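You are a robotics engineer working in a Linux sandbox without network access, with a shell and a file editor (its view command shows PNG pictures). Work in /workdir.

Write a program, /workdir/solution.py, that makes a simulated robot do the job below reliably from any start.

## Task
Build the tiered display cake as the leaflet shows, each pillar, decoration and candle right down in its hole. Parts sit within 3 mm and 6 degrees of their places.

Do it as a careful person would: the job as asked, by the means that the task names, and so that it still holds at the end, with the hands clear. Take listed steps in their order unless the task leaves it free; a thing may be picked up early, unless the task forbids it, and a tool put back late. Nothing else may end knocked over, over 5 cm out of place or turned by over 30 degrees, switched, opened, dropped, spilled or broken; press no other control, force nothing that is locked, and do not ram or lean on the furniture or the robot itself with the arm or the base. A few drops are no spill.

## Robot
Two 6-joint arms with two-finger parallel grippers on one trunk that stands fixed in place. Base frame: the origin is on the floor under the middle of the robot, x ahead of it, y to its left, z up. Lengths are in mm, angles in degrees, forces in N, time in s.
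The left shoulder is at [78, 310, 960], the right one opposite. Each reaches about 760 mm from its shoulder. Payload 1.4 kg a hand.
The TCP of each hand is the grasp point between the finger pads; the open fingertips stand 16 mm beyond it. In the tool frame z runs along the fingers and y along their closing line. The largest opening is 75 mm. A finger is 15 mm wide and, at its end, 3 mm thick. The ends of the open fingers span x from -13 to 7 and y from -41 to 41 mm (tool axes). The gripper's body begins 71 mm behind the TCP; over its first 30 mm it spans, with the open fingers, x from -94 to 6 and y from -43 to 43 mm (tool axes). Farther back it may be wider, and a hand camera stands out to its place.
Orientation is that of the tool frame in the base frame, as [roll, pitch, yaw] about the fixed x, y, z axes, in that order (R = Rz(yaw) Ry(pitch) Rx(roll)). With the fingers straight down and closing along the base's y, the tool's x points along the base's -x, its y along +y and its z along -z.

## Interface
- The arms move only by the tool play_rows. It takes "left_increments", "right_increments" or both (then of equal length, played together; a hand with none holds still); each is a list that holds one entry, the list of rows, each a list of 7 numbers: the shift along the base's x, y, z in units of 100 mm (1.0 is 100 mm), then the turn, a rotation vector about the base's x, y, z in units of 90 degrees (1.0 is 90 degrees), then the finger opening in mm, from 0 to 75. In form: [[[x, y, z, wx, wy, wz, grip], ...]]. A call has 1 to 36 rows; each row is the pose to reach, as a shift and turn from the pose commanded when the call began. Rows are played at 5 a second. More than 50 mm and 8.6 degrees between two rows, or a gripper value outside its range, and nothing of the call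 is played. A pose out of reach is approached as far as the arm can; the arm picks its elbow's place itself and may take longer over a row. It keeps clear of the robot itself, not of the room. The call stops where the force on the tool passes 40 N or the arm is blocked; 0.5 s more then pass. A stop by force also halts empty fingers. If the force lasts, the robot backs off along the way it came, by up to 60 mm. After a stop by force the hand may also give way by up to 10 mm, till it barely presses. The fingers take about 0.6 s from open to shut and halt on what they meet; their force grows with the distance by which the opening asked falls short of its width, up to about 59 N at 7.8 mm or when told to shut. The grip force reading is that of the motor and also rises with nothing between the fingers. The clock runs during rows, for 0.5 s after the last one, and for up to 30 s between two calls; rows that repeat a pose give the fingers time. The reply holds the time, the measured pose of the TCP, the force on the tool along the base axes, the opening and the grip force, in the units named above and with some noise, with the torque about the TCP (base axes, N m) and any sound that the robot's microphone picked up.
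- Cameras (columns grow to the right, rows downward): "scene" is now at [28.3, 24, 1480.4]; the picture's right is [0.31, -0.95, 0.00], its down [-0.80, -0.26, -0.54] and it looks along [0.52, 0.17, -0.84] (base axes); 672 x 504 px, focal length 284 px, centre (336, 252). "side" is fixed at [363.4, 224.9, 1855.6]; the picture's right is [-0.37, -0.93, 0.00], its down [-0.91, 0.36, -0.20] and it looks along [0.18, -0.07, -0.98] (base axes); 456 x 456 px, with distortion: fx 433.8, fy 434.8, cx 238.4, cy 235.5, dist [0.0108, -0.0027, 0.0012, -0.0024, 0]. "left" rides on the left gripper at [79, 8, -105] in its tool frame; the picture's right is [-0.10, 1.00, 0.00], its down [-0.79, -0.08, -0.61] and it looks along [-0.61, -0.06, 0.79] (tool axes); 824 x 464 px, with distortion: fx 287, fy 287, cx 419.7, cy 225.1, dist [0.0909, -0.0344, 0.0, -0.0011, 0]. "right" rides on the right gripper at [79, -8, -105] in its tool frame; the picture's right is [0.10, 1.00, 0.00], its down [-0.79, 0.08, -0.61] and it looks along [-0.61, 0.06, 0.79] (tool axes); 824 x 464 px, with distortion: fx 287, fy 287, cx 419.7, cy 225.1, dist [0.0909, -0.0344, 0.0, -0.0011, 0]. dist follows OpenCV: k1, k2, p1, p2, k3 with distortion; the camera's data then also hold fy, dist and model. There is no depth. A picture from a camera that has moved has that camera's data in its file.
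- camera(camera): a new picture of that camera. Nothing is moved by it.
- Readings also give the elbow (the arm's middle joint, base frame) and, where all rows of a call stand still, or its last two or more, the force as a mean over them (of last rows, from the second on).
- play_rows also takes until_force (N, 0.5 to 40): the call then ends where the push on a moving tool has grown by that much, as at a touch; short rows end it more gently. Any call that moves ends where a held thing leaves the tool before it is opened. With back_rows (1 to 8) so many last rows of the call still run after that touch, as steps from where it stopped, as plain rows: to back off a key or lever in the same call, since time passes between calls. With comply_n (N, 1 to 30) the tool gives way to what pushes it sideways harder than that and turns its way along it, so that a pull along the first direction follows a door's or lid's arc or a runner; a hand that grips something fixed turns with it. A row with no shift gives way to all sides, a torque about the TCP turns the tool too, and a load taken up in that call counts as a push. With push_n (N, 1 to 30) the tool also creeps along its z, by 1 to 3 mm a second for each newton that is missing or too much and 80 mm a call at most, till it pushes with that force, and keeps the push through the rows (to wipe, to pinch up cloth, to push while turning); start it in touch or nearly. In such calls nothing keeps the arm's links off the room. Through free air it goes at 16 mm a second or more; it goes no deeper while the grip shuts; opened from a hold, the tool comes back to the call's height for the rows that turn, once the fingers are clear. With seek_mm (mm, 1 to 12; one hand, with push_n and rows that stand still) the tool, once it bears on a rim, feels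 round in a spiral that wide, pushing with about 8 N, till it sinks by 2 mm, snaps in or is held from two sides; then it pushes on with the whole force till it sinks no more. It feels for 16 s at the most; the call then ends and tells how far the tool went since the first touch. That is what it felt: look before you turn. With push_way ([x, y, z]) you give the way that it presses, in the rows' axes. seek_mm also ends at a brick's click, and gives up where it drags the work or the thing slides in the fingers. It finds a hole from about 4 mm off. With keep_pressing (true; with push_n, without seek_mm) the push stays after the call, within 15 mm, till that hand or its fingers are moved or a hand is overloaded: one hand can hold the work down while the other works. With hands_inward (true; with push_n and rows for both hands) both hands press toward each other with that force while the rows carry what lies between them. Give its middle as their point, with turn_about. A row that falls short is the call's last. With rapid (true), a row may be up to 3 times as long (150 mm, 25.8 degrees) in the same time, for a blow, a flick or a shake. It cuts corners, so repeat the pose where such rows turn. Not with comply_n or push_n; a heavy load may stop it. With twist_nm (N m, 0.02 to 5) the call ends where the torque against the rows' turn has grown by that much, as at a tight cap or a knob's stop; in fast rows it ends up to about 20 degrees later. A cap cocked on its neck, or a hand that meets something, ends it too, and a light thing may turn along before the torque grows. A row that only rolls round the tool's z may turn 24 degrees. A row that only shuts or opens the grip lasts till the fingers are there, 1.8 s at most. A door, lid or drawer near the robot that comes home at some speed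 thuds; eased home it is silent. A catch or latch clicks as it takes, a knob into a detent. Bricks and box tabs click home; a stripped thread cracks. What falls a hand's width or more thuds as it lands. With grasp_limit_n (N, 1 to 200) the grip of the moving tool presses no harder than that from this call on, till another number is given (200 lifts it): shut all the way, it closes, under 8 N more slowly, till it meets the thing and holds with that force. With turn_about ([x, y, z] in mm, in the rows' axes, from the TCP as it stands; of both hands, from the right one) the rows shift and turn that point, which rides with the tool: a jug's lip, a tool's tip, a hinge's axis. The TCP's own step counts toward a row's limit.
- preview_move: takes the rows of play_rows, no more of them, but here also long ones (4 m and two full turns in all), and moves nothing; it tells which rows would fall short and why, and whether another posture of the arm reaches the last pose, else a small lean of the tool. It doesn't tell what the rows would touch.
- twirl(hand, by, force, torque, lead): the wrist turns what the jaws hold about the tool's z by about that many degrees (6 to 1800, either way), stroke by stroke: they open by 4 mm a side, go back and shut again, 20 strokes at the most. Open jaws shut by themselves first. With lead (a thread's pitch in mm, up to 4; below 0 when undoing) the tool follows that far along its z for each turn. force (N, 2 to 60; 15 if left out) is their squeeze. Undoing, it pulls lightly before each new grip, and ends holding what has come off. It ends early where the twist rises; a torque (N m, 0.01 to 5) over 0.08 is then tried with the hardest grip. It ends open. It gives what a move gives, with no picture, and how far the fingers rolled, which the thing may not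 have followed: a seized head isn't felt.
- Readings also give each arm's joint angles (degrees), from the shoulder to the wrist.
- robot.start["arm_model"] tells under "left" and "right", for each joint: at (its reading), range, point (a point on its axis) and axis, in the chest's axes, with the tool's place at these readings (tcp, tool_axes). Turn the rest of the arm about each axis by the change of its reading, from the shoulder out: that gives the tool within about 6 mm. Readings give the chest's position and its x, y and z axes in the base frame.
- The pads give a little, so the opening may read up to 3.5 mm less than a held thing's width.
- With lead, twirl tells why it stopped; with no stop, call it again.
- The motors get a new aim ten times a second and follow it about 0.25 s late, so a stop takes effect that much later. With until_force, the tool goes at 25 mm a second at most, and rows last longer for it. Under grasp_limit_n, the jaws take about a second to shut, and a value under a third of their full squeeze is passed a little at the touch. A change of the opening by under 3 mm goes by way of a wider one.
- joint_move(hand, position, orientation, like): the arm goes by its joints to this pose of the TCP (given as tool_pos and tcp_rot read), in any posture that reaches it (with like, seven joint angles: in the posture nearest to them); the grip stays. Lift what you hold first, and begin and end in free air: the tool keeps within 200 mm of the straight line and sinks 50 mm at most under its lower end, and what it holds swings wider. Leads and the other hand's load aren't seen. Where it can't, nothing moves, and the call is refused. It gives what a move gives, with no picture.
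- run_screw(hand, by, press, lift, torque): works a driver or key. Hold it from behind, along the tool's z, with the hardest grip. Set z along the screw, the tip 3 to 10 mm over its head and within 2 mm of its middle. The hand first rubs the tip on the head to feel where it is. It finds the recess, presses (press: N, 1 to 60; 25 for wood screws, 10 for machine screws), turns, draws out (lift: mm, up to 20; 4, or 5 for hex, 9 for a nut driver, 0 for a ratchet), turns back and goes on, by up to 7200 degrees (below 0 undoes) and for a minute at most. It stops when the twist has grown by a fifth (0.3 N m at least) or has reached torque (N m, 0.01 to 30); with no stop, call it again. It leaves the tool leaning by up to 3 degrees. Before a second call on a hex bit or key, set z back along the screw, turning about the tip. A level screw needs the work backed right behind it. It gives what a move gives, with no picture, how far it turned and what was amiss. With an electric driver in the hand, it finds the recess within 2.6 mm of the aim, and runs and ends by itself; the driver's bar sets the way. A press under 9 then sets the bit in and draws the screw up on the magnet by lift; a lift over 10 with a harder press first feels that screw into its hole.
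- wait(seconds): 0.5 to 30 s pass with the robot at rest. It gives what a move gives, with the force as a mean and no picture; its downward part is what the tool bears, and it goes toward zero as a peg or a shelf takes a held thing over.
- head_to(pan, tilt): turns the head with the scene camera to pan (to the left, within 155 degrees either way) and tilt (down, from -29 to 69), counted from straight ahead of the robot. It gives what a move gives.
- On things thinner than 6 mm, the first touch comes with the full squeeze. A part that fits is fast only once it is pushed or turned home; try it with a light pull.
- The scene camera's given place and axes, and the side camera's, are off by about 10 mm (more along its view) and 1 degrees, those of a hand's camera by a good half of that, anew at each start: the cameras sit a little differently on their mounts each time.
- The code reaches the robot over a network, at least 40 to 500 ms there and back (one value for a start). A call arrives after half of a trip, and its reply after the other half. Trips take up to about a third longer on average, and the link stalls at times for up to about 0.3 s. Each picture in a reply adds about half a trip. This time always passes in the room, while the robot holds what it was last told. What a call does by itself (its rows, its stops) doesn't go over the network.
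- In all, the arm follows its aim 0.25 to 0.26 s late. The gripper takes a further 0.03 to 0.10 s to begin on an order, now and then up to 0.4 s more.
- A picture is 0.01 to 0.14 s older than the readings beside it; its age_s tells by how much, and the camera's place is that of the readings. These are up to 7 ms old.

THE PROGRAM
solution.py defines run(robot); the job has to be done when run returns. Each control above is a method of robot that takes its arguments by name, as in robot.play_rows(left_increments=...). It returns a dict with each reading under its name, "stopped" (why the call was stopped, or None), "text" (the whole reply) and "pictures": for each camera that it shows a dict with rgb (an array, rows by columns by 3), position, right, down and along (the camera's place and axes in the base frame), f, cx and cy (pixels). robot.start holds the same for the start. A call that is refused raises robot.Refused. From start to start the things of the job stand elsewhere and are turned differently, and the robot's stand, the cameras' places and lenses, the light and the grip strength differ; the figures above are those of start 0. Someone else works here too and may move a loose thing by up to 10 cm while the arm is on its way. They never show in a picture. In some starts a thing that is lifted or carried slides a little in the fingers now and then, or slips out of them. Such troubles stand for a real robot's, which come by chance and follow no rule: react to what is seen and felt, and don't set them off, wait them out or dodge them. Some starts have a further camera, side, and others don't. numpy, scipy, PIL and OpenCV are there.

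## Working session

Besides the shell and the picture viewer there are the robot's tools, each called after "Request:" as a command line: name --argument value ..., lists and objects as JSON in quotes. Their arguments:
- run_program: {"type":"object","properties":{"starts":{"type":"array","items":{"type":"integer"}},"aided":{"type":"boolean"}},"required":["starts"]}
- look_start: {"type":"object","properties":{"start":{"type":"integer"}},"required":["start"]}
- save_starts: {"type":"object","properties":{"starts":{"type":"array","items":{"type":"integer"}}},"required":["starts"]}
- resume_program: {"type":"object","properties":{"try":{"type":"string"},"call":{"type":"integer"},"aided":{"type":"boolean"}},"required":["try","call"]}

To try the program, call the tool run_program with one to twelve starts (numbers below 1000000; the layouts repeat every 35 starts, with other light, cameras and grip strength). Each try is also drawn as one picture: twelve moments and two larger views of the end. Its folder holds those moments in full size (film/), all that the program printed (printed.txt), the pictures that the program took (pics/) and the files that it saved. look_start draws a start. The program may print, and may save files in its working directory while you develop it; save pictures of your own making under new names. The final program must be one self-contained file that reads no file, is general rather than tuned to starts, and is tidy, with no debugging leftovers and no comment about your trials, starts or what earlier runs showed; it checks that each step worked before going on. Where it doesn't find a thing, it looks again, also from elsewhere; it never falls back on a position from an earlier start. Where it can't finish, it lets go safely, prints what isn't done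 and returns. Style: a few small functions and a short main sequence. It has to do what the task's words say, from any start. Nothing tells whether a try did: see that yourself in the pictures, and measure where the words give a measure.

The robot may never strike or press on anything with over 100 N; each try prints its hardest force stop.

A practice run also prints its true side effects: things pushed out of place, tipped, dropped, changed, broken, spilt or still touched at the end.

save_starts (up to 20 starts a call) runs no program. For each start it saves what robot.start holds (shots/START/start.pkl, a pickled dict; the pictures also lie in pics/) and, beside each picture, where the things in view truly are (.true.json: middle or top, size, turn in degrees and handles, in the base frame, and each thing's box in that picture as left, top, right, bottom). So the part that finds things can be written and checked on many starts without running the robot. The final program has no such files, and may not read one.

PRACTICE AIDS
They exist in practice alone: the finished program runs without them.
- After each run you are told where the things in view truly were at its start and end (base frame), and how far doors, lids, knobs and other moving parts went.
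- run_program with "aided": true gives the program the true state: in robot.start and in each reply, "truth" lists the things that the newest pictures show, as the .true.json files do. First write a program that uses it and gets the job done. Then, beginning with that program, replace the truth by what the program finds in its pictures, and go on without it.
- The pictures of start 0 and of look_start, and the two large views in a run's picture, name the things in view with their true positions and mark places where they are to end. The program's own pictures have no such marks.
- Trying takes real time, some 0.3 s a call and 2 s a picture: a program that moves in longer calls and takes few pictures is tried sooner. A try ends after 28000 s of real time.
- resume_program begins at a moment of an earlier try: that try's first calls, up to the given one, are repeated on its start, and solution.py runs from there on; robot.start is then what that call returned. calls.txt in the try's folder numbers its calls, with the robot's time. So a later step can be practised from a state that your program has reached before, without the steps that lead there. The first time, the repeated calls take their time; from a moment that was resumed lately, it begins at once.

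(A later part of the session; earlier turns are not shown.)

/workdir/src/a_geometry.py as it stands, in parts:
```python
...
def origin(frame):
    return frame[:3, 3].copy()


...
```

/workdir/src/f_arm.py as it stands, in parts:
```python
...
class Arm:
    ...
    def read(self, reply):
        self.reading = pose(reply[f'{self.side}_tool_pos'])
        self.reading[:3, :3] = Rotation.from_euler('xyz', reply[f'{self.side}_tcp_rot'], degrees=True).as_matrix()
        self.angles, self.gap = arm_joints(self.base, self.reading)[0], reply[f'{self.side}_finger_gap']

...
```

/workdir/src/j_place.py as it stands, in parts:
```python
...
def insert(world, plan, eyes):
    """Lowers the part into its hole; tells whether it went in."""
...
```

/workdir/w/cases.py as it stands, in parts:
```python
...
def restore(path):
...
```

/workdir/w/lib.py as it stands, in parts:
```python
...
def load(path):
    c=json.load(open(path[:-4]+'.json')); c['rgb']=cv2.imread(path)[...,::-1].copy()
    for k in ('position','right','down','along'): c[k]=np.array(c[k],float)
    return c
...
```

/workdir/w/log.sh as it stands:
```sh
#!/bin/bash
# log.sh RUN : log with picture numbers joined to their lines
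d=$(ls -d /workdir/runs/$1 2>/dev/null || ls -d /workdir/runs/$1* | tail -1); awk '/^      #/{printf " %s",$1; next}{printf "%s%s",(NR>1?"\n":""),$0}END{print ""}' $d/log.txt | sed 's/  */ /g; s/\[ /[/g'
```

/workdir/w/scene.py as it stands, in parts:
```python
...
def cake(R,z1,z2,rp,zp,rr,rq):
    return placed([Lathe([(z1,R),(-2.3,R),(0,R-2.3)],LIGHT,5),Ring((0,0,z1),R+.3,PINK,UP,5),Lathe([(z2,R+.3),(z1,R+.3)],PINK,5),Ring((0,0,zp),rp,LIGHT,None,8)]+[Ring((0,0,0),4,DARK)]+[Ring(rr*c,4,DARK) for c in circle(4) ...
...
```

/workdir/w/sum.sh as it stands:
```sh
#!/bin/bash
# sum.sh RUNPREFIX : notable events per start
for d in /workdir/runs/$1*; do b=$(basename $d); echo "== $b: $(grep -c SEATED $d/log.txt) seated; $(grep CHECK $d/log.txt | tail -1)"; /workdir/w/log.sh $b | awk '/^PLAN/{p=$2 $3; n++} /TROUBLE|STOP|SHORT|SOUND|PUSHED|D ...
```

```bash
cd /workdir; w/sum.sh 038 | cut -c1-200; echo; grep -v "^ *#\|moved\|try \|repeat" runs/038_start78/log.txt | awk '/CHECK rose/{n++} n>=4' | cut -c1-190 | head -90
```

```text
== 038_start78: 9 seated; CHECK END call 439 sim 1339.60 real 1712 cpu 342
 2 bellleft: DRAWN [454.5 230.2 822.0] 2.89 goal [455.0 231.0 822.0]
 12 pinktier: STOPPED 374 stopped in row 15 (left hand): the held thing left the tool; the commanded pose is now the measured one
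 12 pinktier: TROUBLE the pink tier has fallen
 12 pinktier: TROUBLE a fallen pink tier was not found
 12 pinktier: TROUBLE the pink tier is missing
 12 pinktier: TROUBLE a fallen pink tier was not found
 12 pinktier: TROUBLE the pink tier is missing
 12 pinktier: TROUBLE a fallen pink tier was not found
 12 pinktier: TROUBLE the pink tier is missing
== 038_start80: 20 seated; CHECK END call 795 sim 1998.90 real 2700 cpu 304
 2 bellleft: DRAWN [454.0 144.0 822.0] -2.13 goal [455.0 143.1 822.0]
 22 heartleft: PUSHED 40.00 [502.6 168.0 822.0] -4.24 home [563.4 153.1 822.0] -2.22
 22 heartleft: PUSHED -15.00 [561.3 151.5 822.0] -1.58 home [563.4 153.1 822.0] -2.22
== 038_start81: 20 seated; CHECK END call 835 sim 2394.80 real 3056 cpu 319
 1 bellleft: DRAWN [456.5 219.7 822.0] -11.39 goal [455.0 218.4 822.0]
 23 heartleft: PUSHED 40.00 [503.3 236.2 822.0] -15.23 home [536.0 228.4 822.0] -11.17
 23 heartleft: PUSHED -15.00 [532.1 230.2 822.0] -14.82 home [536.0 228.4 822.0] -11.17
== 038_start82: 20 seated; CHECK END call 792 sim 2332.30 real 2920 cpu 295
 2 bellleft: DRAWN [457.2 153.9 822.0] 0.69 goal [455.0 152.9 822.0]
 22 heartleft: PUSHED -40.00 [503.9 128.3 822.0] 4.11 home [595.6 142.9 822.0] -0.23
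 22 heartleft: PUSHED 10.00 [590.0 137.8 822.0] -2.45 home [595.6 142.9 822.0] -0.23
== 038_start83: 20 seated; CHECK END call 816 sim 2205.40 real 2945 cpu 315
 2 bellleft: DRAWN [454.5 192.1 822.0] -9.84 goal [455.0 188.7 822.0]
 25 heartleft: PUSHED -40.00 [492.6 166.4 822.0] -9.77 home [544.4 178.7 822.0] -10.37
 25 heartleft: PUSHED 15.00 [538.5 174.4 822.0] -14.24 home [544.4 178.7 822.0] -10.37
== 038_start84: 20 seated; CHECK END call 831 sim 1966.30 real 2746 cpu 315
 1 bellleft: DRAWN [455.7 136.4 822.0] 0.68 goal [455.0 137.2 822.0]
 20 candleleft: SHORT 654 ['left hand out of reach, approached as far as the arm can: row 4 (row 4: the arm would meet the other arm; short by 6.0 mm and 1.0 degrees)']
 20 candleleft: SHORT 658 ['left hand out of reach, approached as far as the arm can: row 1 (row 1: the arm would meet the other arm; short by 7.0 mm and 1.0 degrees)']
 20 candleleft: SHORT 659 ['left hand out of reach, approached as far as the arm can: row 1 (row 1: the arm would meet the other arm; short by 5.0 mm and 1.0 degrees)']
 20 candleleft: SHORT 660 ['left hand out of reach, approached as far as the arm can: row 1 (row 1: the arm would meet the other arm; short by 5.0 mm and 1.0 degrees)']
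 20 candleleft: SHORT 663 ['left hand out of reach, approached as far as the arm can: row 1 (row 1: the arm would meet the other arm; short by 5.0 mm and 1.0 degrees)']
 20 candleleft: SHORT 664 ['left hand out of reach, approached as far as the arm can: row 1 (row 1: the arm would meet the other arm; short by 7.0 mm and 1.0 degrees)']
 20 candleleft: SHORT 665 ['left hand out of reach, approached as far as the arm can: row 1 (row 1: the arm would meet the other arm; short by 7.0 mm and 1.0 degrees)']
 20 candleleft: SHORT 668 ['left hand out of reach, approached as far as the arm can: row 1 (row 1: the arm would meet the other arm; short by 7.0 mm and 1.0 degrees)']
 20 candleleft: SHORT 669 ['left hand out of reach, approached as far as the arm can: row 1 (row 1: the arm would meet the other arm; short by 6.0 mm and 1.0 degrees)']
 20 candleleft: SHORT 670 ['left hand out of reach, approached as far as the arm can: row 1 (row 1: the arm would meet the other arm; short by 7.0 mm and 1.0 degrees)']
 20 candleleft: SHORT 673 ['left hand out of reach, approached as far as the arm can: row 1 (row 1: the arm would meet the other arm; short by 6.0 mm and 1.0 degrees)']
 20 candleleft: SHORT 674 ['left hand out of reach, approached as far as the arm can: row 1 (row 1: the arm would meet the other arm; short by 6.0 mm and 1.0 degrees)']
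 20 candleleft: SHORT 675 ['left hand out of reach, approached as far as the arm can: row 1 (row 1: the arm would meet the other arm; short by 6.0 mm and 1.0 degrees)']
== 038_start85: 20 seated; CHECK END call 810 sim 2374.80 real 2972 cpu 296
 2 bellleft: DRAWN [454.9 208.2 822.0] 5.82 goal [455.0 206.7 822.0]
 21 heartleft: PUSHED -45.00 [499.9 188.0 822.0] 8.72 home [593.5 206.7 822.0] 6.34
 21 heartleft: PUSHED 10.00 [581.0 198.4 822.0] 9.30 home [593.5 206.7 822.0] 6.34
== 038_start86: 20 seated; CHECK END call 783 sim 1956.50 real 2602 cpu 288
 1 bellleft: DRAWN [479.8 178.6 822.0] -8.15 goal [479.5 178.7 822.0]
 21 heartleft: PUSHED -30.00 [527.1 168.7 822.0] -3.35 home [654.6 178.7 822.0] -8.56
 21 heartleft: PUSHED 5.00 [614.9 172.3 822.0] -9.30 home [654.6 178.7 822.0] -8.56
 21 heartleft: PUSHED 10.00 [656.0 175.4 822.0] -7.77 home [654.6 178.7 822.0] -8.56
== 038_start87: 20 seated; CHECK END call 771 sim 2328.90 real 2967 cpu 307
 2 bellleft: DRAWN [454.5 202.6 822.0] 0.32 goal [455.0 202.0 822.0]
 24 heartleft: PUSHED -40.00 [496.5 184.1 822.0] 3.17 home [563.2 182.0 822.0] 0.28
 24 heartleft: PUSHED 0.00 [558.4 179.2 822.0] 0.21 home [563.2 182.0 822.0] 0.28
== 038_start88: 20 seated; CHECK END call 855 sim 2384.40 real 3044 cpu 303
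 2 bellleft: DRAWN [457.8 151.9 822.0] -2.17 goal [455.0 151.8 822.0]
 24 heartleft: PUSHED 35.00 [504.8 181.4 822.0] 1.33 home [593.0 151.8 822.0] -1.43
 24 heartleft: PUSHED -20.00 [588.1 159.4 822.0] -2.93 home [593.0 151.8 822.0] -1.43
== 038_start89: 20 seated; CHECK END call 804 sim 2192.20 real 2836 cpu 297
 2 bellleft: DRAWN [455.5 181.6 822.0] 6.30 goal [455.0 182.4 822.0]
 24 heartleft: PUSHED -40.00 [500.8 164.1 822.0] 6.63 home [608.9 152.4 822.0] 6.06
 24 heartleft: PUSHED -5.00 [585.3 152.8 822.0] 8.67 home [608.9 152.4 822.0] 6.06
 24 heartleft: PUSHED 0.00 [610.5 150.2 822.0] 9.46 home [608.9 152.4 822.0] 6.06
== 038_start90: 20 seated; CHECK END call 769 sim 2157.60 real 2803 cpu 290
 1 bellleft: DRAWN [456.3 176.7 822.0] 1.32 goal [455.0 175.8 822.0]
 22 heartleft: PUSHED 40.00 [499.9 211.1 822.0] 0.60 home [601.7 185.8 822.0] 1.95
 22 heartleft: PUSHED -15.00 [588.9 192.2 822.0] -0.41 home [601.7 185.8 822.0] 1.95

CHECK rose call 356 sim 853.40 real 1072 cpu 134
PLAN pink tier left [50.0 22.5 22.5 30.0 30.0] [683.5 483.0 813.4]
  overlook 0 31.52 31.52
  travel right [ 230.0 -530.0 1050.0] rise 0 0 spare 12.0 [30.0 30.0] 38
  travel left [610.5 461.9 945.1] rise 60 0 spare 4.3 [18.0 30.0] 19
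  sight left pink tier [-29.2  -5.1  -3.5   0.9  -0.5  -0.4] share 0.98 172
PLAN pink tier left [40.0 22.5 22.5 30.0 30.0] [653.2 475.9 813.4]
  overlook 15 25.12 30.29
  travel left [596.5 509.7 920.8] rise 0 0 spare 12.0 [30.0 30.0] 7
  sight left pink tier [-1.7  0.7 -0.3 -0.3 -0.3  0.0] share 0.95 279
  travel left [645.8 476.0 880.1] rise 0 0 spare 4.7 [30.0 22.7] 6
  sight left pink tier [ 2.4 -2.8  0.7  0.1  0.2 -0.1] share 0.91 255
  sight left pink tier [-0.4  0.9 -0.2  0.0  0.1 -0.0] share 0.82 295
   settle [ 0.9 -0.8 -1.4  0.0 -0.1 -0.0]
   settle [-0.8 -0.5 -0.5 -0.2  0.2 -0.0]
 grasp miss [-0.8 -0.5 -0.5 -0.2  0.2 -0.0]
 gripped pink tier 12.20 [-0.0  0.5  0.1  0.2 -0.1  0.1] 42.50
 lifted 12.20 [ -3.2  -1.5 -10.0  -0.4   1.1  -0.0] [ 1.0 -0.1 -4.4]
  in hand 1 [ 0.4  0.1  0.7 -0.0 -0.3 -0.2] 0.86
SEATING 0 25.06 30.00 30.00
 side view 17.40 21 0.27
  travel left [ 449.9  219.6 1002.1] rise 90 0 spare 3.2 [ 4.7 25.2] 20
STOPPED 374 stopped in row 15 (left hand): the held thing left the tool; the commanded pose is now the measured one
TROUBLE the pink tier has fallen
CHECK trouble call 374 sim 903.90 real 1118 cpu 139
  travel left [ 230.0  530.0 1050.0] rise 0 0 spare 3.0 [19.4 30.0] 20
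  travel left [ 400.0  281.8 1021.8] rise 0 0 spare 12.0 [30.0 30.0] 16
  sight left large tier [-3.6 -1.0  4.0 -0.7  0.5  0.3] share 0.85 1077
 fallen? large tier 0.08(318) [454. 224. 944.]; None 0.17(145) [ 572. -231.  821.]; None 0.21(194) [453. 154. 913.]; None 0.24(175) [536. 223. 912.]; None 0.23(245) [ 525. -158.  834.]; None
  travel left [ 230.0  530.0 1050.0] rise 0 0 spare 12.0 [30.0 30.0] 16
  travel right [ 362.2   63.1 1024.2] rise 0 0 spare 12.0 [30.0 30.0] 28
  sight right large tier [ 0.9 -4.9  0.4 -0.1  0.2  0.1] share 0.90 1274
 fallen? large tier 0.03(364) [456. 219. 944.]; None 0.17(242) [486.  -5. 834.]; None 0.29(141) [458. 169. 906.]; None 0.29(365) [467. 231. 896.]; None 0.19(381) [648. 452. 796.]; None 0.30(
  travel right [ 230.0 -530.0 1050.0] rise 0 0 spare 12.0 [30.0 30.0] 28
  travel left [ 432.2  189.9 1021.8] rise 0 0 spare 12.0 [30.0 30.0] 19
  sight left large tier [ 0.1  4.6 -0.7 -0.2 -0.1 -0.1] share 0.86 935
 fallen? large tier 0.14(366) [455. 224. 941.]; None 0.18(347) [483. 229. 901.]; None 0.24(122) [493. 307. 912.]; None 0.22(231) [434. 172. 917.]; None 0.26(233) [437. 172. 913.]; None 0.22(
  travel left [ 230.0  530.0 1050.0] rise 0 0 spare 12.0 [30.0 30.0] 19
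  travel right [ 431.2   32.2 1016.8] rise 0 0 spare 12.0 [30.0 30.0] 33
  sight right large tier [-0.3 -2.2  0.2  0.1  0.1  0.2] share 0.91 1345
 fallen? large tier 0.13(349) [455. 222. 943.]; None 0.19(165) [639. 439. 795.]; None 0.29(62) [568. 498. 796.]; None 0.36(55) [609. 539. 796.]; None 0.26(131) [462.  98. 821.]; None 0.22(13
  travel right [ 230.0 -530.0 1050.0] rise 0 0 spare 12.0 [30.0 30.0] 33
  travel left [ 426.3  375.6 1021.8] rise 0 0 spare 12.0 [30.0 30.0] 23
  sight left large tier [-3.2  2.4 -0.5  0.3  0.0 -0.4] share 0.84 1203
 fallen? large tier 0.07(266) [452. 223. 942.]; None 0.30(132) [447. 175. 899.]; None 0.21(331) [389. 234. 901.]; None 0.26(152) [507. -79. 821.]; None 0.24(359) [422. 288. 918.]; None 0.24(
  travel left [ 230.0  530.0 1050.0] rise 0 0 spare 12.0 [30.0 30.0] 23
  travel right [ 323.2  123.8 1010.9] rise 0 0 spare 12.0 [30.0 30.0] 30
  sight right large tier [ 3.3 -3.9  0.8 -0.1  0.2  0.2] share 0.89 1274
 fallen? large tier 0.11(314) [456. 220. 947.]; None 0.15(73) [ 585. -240.  796.]; None 0.19(269) [569. -58. 821.]; None 0.09(129) [ 578. -119.  833.]; None 0.22(255) [523. -27. 846.]; None 
TROUBLE a fallen pink tier was not found
CHECK trouble call 394 sim 1026.70 real 1269 cpu 199
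  travel right [ 230.0 -530.0 1050.0] rise 0 0 spare 12.0 [30.0 30.0] 30
TROUBLE the pink tier is missing
CHECK trouble call 395 sim 1042.00 real 1277 cpu 199
  travel left [ 295.4  242.8 1021.8] rise 0 0 spare 12.0 [30.0 30.0] 17
  sight left large tier [-1.9  1.3  0.5 -0.1  0.0 -0.0] share 0.85 1335
 fallen? large tier 0.13(349) [454. 221. 942.]; None 0.36(119) [371. 237. 895.]; None 0.34(119) [368. 237. 901.]; None 0.31(235) [499. -55. 833.]; None 0.19(112) [530. -98. 822.]; None 0.06(
  travel left [ 230.0  530.0 1050.0] rise 0 0 spare 12.0 [30.0 30.0] 17
  travel right [ 337.4   77.1 1024.2] rise 0 0 spare 12.0 [30.0 30.0] 28
  sight right large tier [ 1.1 -0.2 -0.1  0.2 -0.0  0.2] share 0.86 1267
 fallen? large tier 0.02(365) [455. 220. 943.]; None 0.18(133) [492. -10. 821.]; None 0.27(342) [400. 163. 919.]; None 0.25(354) [384. 181. 911.]; None 0.17(254) [611. -50. 820.]; None 0.51(
  travel right [374.3 104.6 850.7] rise 0 0 spare 12.0 [30.0 30.0] 11
  sight right large tier [ 1.2  1.2  1.1  0.2 -0.4  0.1] share 0.87 401
 fallen? large tier 0.00(0) [456. 222. 943.]; None 0.18(67) [590. -41. 820.]; None 0.29(42) [569. -24. 846.]; None 0.41(56) [528. -40. 822.]; None 0.14(51) [522.   4. 821.]; None 0.33(39) [4
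  travel right [ 230.0 -530.0 1050.0] rise 0 0 spare 12.0 [30.0 30.0] 31
  travel left [ 311.3  146.7 1021.8] rise 0 0 spare 12.0 [30.0 30.0] 19
  sight left large tier [ 0.2 -0.9 -0.4 -0.2 -0.2 -0.4] share 0.88 1277
 fallen? large tier 0.16(338) [456. 221. 942.]; None 0.12(167) [ 533. -119.  821.]; None 0.16(76) [ 577. -240.  796.]; None 0.27(166) [462. 153. 895.]; None 0.18(176) [511. -67. 833.]; None 
  travel left [ 230.0  530.0 1050.0] rise 0 0 spare 12.0 [30.0 30.0] 19
  travel right [ 402.2   22.8 1026.8] rise 0 0 spare 12.0 [30.0 30.0] 34
  sight right large tier [-2.6 -1.1 -3.1 -0.3  0.2  0.5] share 0.90 1363
 fallen? large tier 0.12(303) [455. 221. 939.]; None 0.31(72) [435. 294. 895.]; None 0.50(96) [582. 409. 796.]; None 0.19(238) [639. 438. 795.]; None 0.25(178) [635. 470. 796.]; None 0.32(19
  travel right [367.8  97.9 869.0] rise 0 0 spare 12.0 [30.0 30.0] 11
  sight right large tier [-0.5  2.5  2.0 -0.1 -0.1  0.2] share 0.88 517
 fallen? large tier 0.00(0) [453. 224. 943.]; None 0.26(58) [447. 133. 901.]; None 0.10(58) [650. 498. 796.]; None 0.31(143) [409.  67. 833.]; None 0.21(246) [422.  66. 834.]; None 0.23(252)
  travel right [ 230.0 -530.0 1050.0] rise 0 0 spare 12.0 [30.0 30.0] 34
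  travel left [ 337.6  330.6 1021.8] rise 0 0 spare 12.0 [30.0 30.0] 25
  sight left large tier [-1.0 -0.7  0.0  0.1  0.0 -0.7] share 0.82 1279
 fallen? large tier 0.04(354) [452. 223. 942.]; None 0.27(236) [374. 222. 912.]; None 0.22(358) [420. 305. 917.]; None 0.22(129) [439. 310. 894.]; None 0.22(310) [458. 153. 920.]; None 0.22(
  travel left [ 230.0  530.0 1050.0] rise 0 0 spare 12.0 [30.0 30.0] 25
  travel right [ 273.9  127.5 1027.9] rise 0 0 spare 12.0 [30.0 30.0] 30
  sight right large tier [ 3.5 -3.7  0.1 -0.1  0.2  0.2] share 0.88 1303
 fallen? large tier 0.06(365) [457. 219. 943.]; None 0.28(95) [436. 110. 894.]; None 0.14(76) [ 587. -241.  796.]; None 0.12(142) [ 583. -103.  846.]; None 0.17(163) [ 520. -108.  821.]; Non
TROUBLE a fallen pink tier was not found
CHECK trouble call 416 sim 1175.50 real 1471 cpu 271
  travel right [ 230.0 -530.0 1050.0] rise 0 0 spare 12.0 [30.0 30.0] 30
TROUBLE the pink tier is missing
CHECK trouble call 417 sim 1191.40 real 1478 cpu 271
  travel left [ 296.3  242.2 1021.8] rise 0 0 spare 12.0 [30.0 30.0] 17
  sight left large tier [-2.7  2.9  0.1  0.1  0.0 -0.0] share 0.87 1336
```

View /workdir/runs/038_start78/film.png

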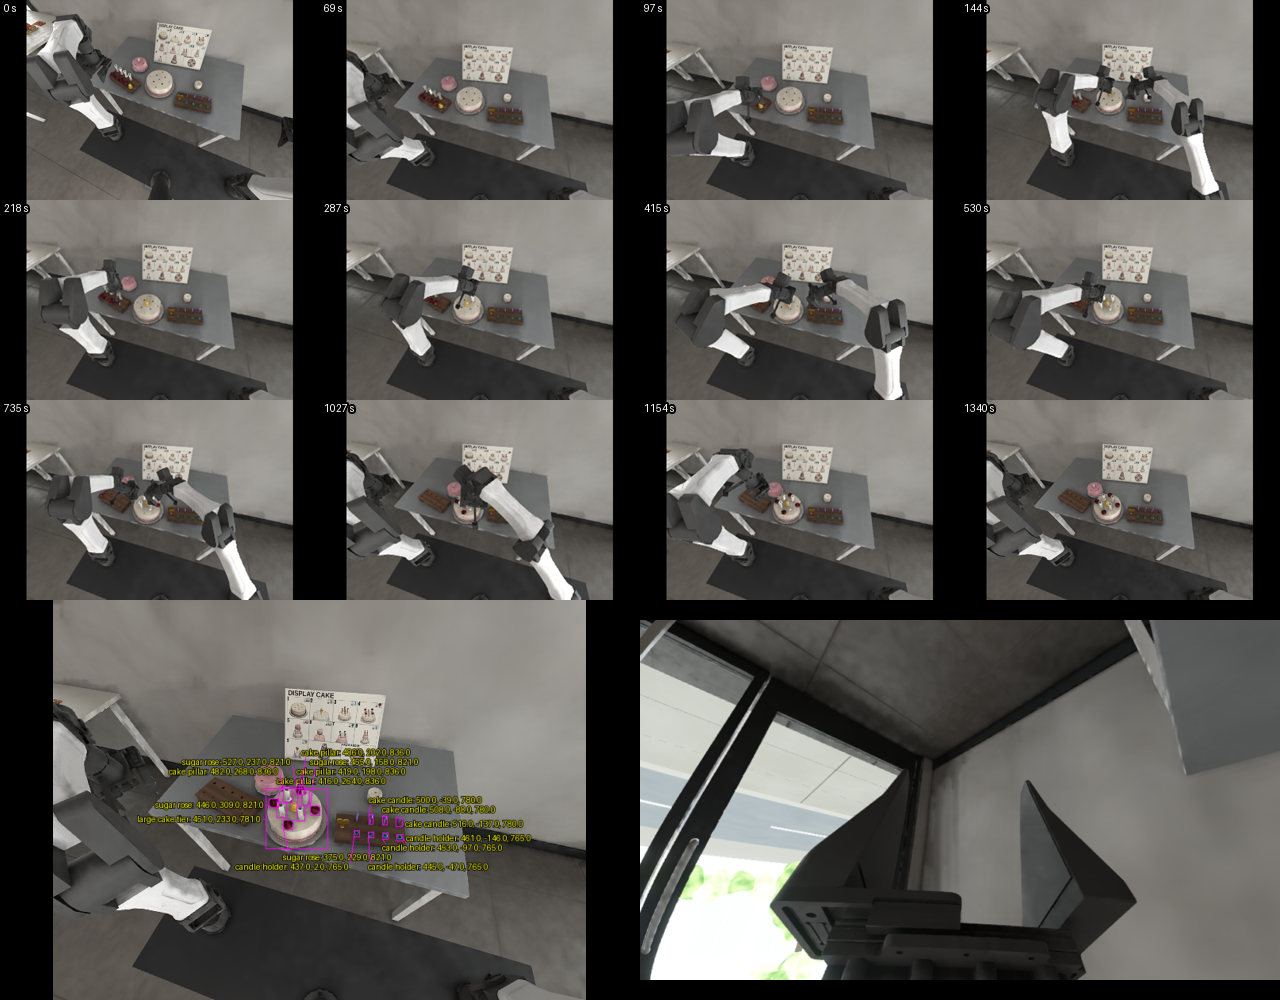

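```bash
cd /workdir/w; ls ../runs/038_start78/pics | tail -30 | tr '\n' ' '; cat > t1.py <<'E'
from cases import *
for run,f in (('038_start78','state0374.pkl'),('035_start76','state0372.pkl')):
    W=restore('/workdir/runs/%s/%s'%(run,f)); a=W.left
    print(run,origin(a.frame),a.gap,origin(W.cake.frame),[(t.kind.name,origin(t.frame).round()) for t in W.things])
    print(origin(a.command),origin(a.reading))
E
python3 t1.py; grep -v "^ *#\|moved\|try \|repeat" ../runs/035_start76/log.txt | grep -B8 -A10 "STOPPED" | cut -c1-160
python3 - <<'E'
import cv2,glob,numpy as np
fs=sorted(glob.glob('/workdir/runs/038_start78/pics/*.png'))
sel=[f for f in fs if int(f.split('/')[-1].split('_')[0])>374][:4]; print(sel)
ims=[cv2.imread(f)[::-1,::-1] for f in sel]
cv2.imwrite('/workdir/w/a.png',np.vstack([np.hstack(ims[:2]),np.hstack(ims[2:4])]))
E
```

```text
447_right.json 447_right.png 449_right.json 449_right.png 453_left.json 453_left.png 456_right.json 456_right.png 458_right.json 458_right.png 462_left.json 462_left.png 465_right.json 465_right.png 468_left.json 468_left.png 472_right.json 472_right.png 474_right.json 474_right.png 477_left.json 477_left.png 480_right.json 480_right.png 482_right.json 482_right.png 486_left.json 486_left.png 489_right.json 489_right.png 038_start78 [ 556.22  285.12 1004.2 ] 0.2 [455.58 222.32 822.  ] [('large tier', array([456., 222., 822.])), ('pink tier', array([562., 287., 982.])), ('small tier', array([664., -43., 785.])), ('high rack', array([458., 514., 782.])), ('low rack', array([498., -44., 766.]))]
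[553.8 293.3 997.3] [553.8 293.3 997.3]
035_start76 [573.05 383.   985.36] 0.1 [458.71 181.77 822.  ] [('large tier', array([459., 182., 822.])), ('pink tier', array([577., 380., 964.])), ('small tier', array([646., -58., 785.])), ('high rack', array([430., 488., 782.])), ('low rack', array([ 472., -151.,  766.]))]
[571.8 388.1 981.8] [571.8 388.1 981.8]
   settle [-1.4 -0.9 -2.1 -0.1  0.1  0.1]
 grasp miss [-1.4 -0.9 -2.1 -0.1  0.1  0.1]
 gripped pink tier 12.10 [-0.9 -0.3  0.1 -0.0  0.3 -0.1] 45.50
 lifted 12.10 [-1.2 -1.3 -4.4 -0.3  0.6 -0.1] [ 7.2  2.9 -4.6]
  in hand 1 [-0.3  0.1 -0.9  0.0  0.4 -0.1] 0.82
SEATING 0 -15.86 30.00 30.00
 side view 17.40 38 0.43
  travel left [ 453.1  183.4 1001.9] rise 120 0 spare 0.4 [ 8.8 25.2] 18
STOPPED 372 stopped in row 9 (left hand): the held thing left the tool; the commanded pose is now the measured one
TROUBLE a pink tier has fallen
CHECK trouble call 372 sim 1006.50 real 1036 cpu 129
  travel left [ 230.0  530.0 1050.0] rise 0 0 spare 6.2 [24.2 30.0] 24
TROUBLE a fallen pink tier was not found
CHECK trouble call 374 sim 1014.70 real 1041 cpu 130
PLAN pink tier left [40.0 15.0 15.0 30.0 30.0] [576.9 379.6 963.6]
  overlook 4 24.80 25.35
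  travel left [ 519.4  375.0 1080.3] rise 0 0 spare 12.0 [30.0 30.0] 17
  sight left pink tier [  9.1 -33.0  17.9  -0.8  -3.1  -7.3] share 0.17 338
TROUBLE the pink tier is not where it was
['/workdir/runs/038_start78/pics/377_left.png', '/workdir/runs/038_start78/pics/382_left.png', '/workdir/runs/038_start78/pics/383_right.png', '/workdir/runs/038_start78/pics/387_left.png']
```

```bash
cd /workdir/w; ls ../runs/038_start78/pics/*.png | sed 's/.*\///' | awk -F_ '$1>415' | tr '\n' ' '; grep -n "camera" ../runs/038_start78/calls.txt | awk '$1~/^3[6-9]/' | head -12; grep -A1 "fallen?" ../runs/038_start78/log.txt | grep "#" | head -4; cat show.py; python3 - <<'E'
import sys; sys.path.insert(0,'.')
from lib import *
import re
L=open('/workdir/runs/038_start78/log.txt').read().splitlines()
ns=[int(L[i+1].strip()[1:]) for i,l in enumerate(L) if 'fallen?' in l][:4]
ims=[cv2.imdecode(pickle.load(open('/workdir/runs/038_start78/seen%04d.pkl'%n,'rb'))['rgb'],1)[::-1,::-1] for n in ns]; print(ns)
cv2.imwrite('/workdir/w/a.png',np.vstack([np.hstack(ims[:2]),np.hstack(ims[2:4])]))
E
```

```text
417_left.png 424_left.png 427_right.png 430_left.png 434_right.png 437_left.png 441_right.png 444_left.png 447_right.png 449_right.png 453_left.png 456_right.png 458_right.png 462_left.png 465_right.png 468_left.png 472_right.png 474_right.png 477_left.png 480_right.png 482_right.png 486_left.png 489_right.png 39:39 122.0 s camera
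361:361 871.0 s camera
363:363 875.4 s camera
366:366 881.3 s camera
368:368 883.2 s camera
373:373 899.8 s camera
379:379 917.1 s camera
382:382 939.1 s camera
385:385 959.5 s camera
388:388 981.1 s camera
391:391 1005.1 s camera
394:394 1026.8 s camera
      #115
      #116
      #117
      #118
"""show.py run scale n1 n2 ... ; n suffixed with f = full frame, p = no overlay"""
from lib import *
r,sc=sys.argv[1],float(sys.argv[2]); ims=[]
for a in sys.argv[3:]:
    n=int(a.rstrip('fpw')); s=seen(r,n); full='f' in a or not len(s.pix); box=[0,0,*s.size] if full else None
    if not full:
        p=s.size-1-s.pix; m=45 if 'w' in a else 15; box=[*np.maximum(p.min(0)-m,0).astype(int),*np.minimum(p.max(0)+m,s.size).astype(int)]
    k=0.6 if full else min(sc,620/(box[2]-box[0]),520/(box[3]-box[1]))
    ims.append(draw(s,[] if 'p' in a else [s.pix[::2]],box,k,label=f'{n} {s.name}'))
sheet(ims,width=1500)
[115, 116, 117, 118]
```

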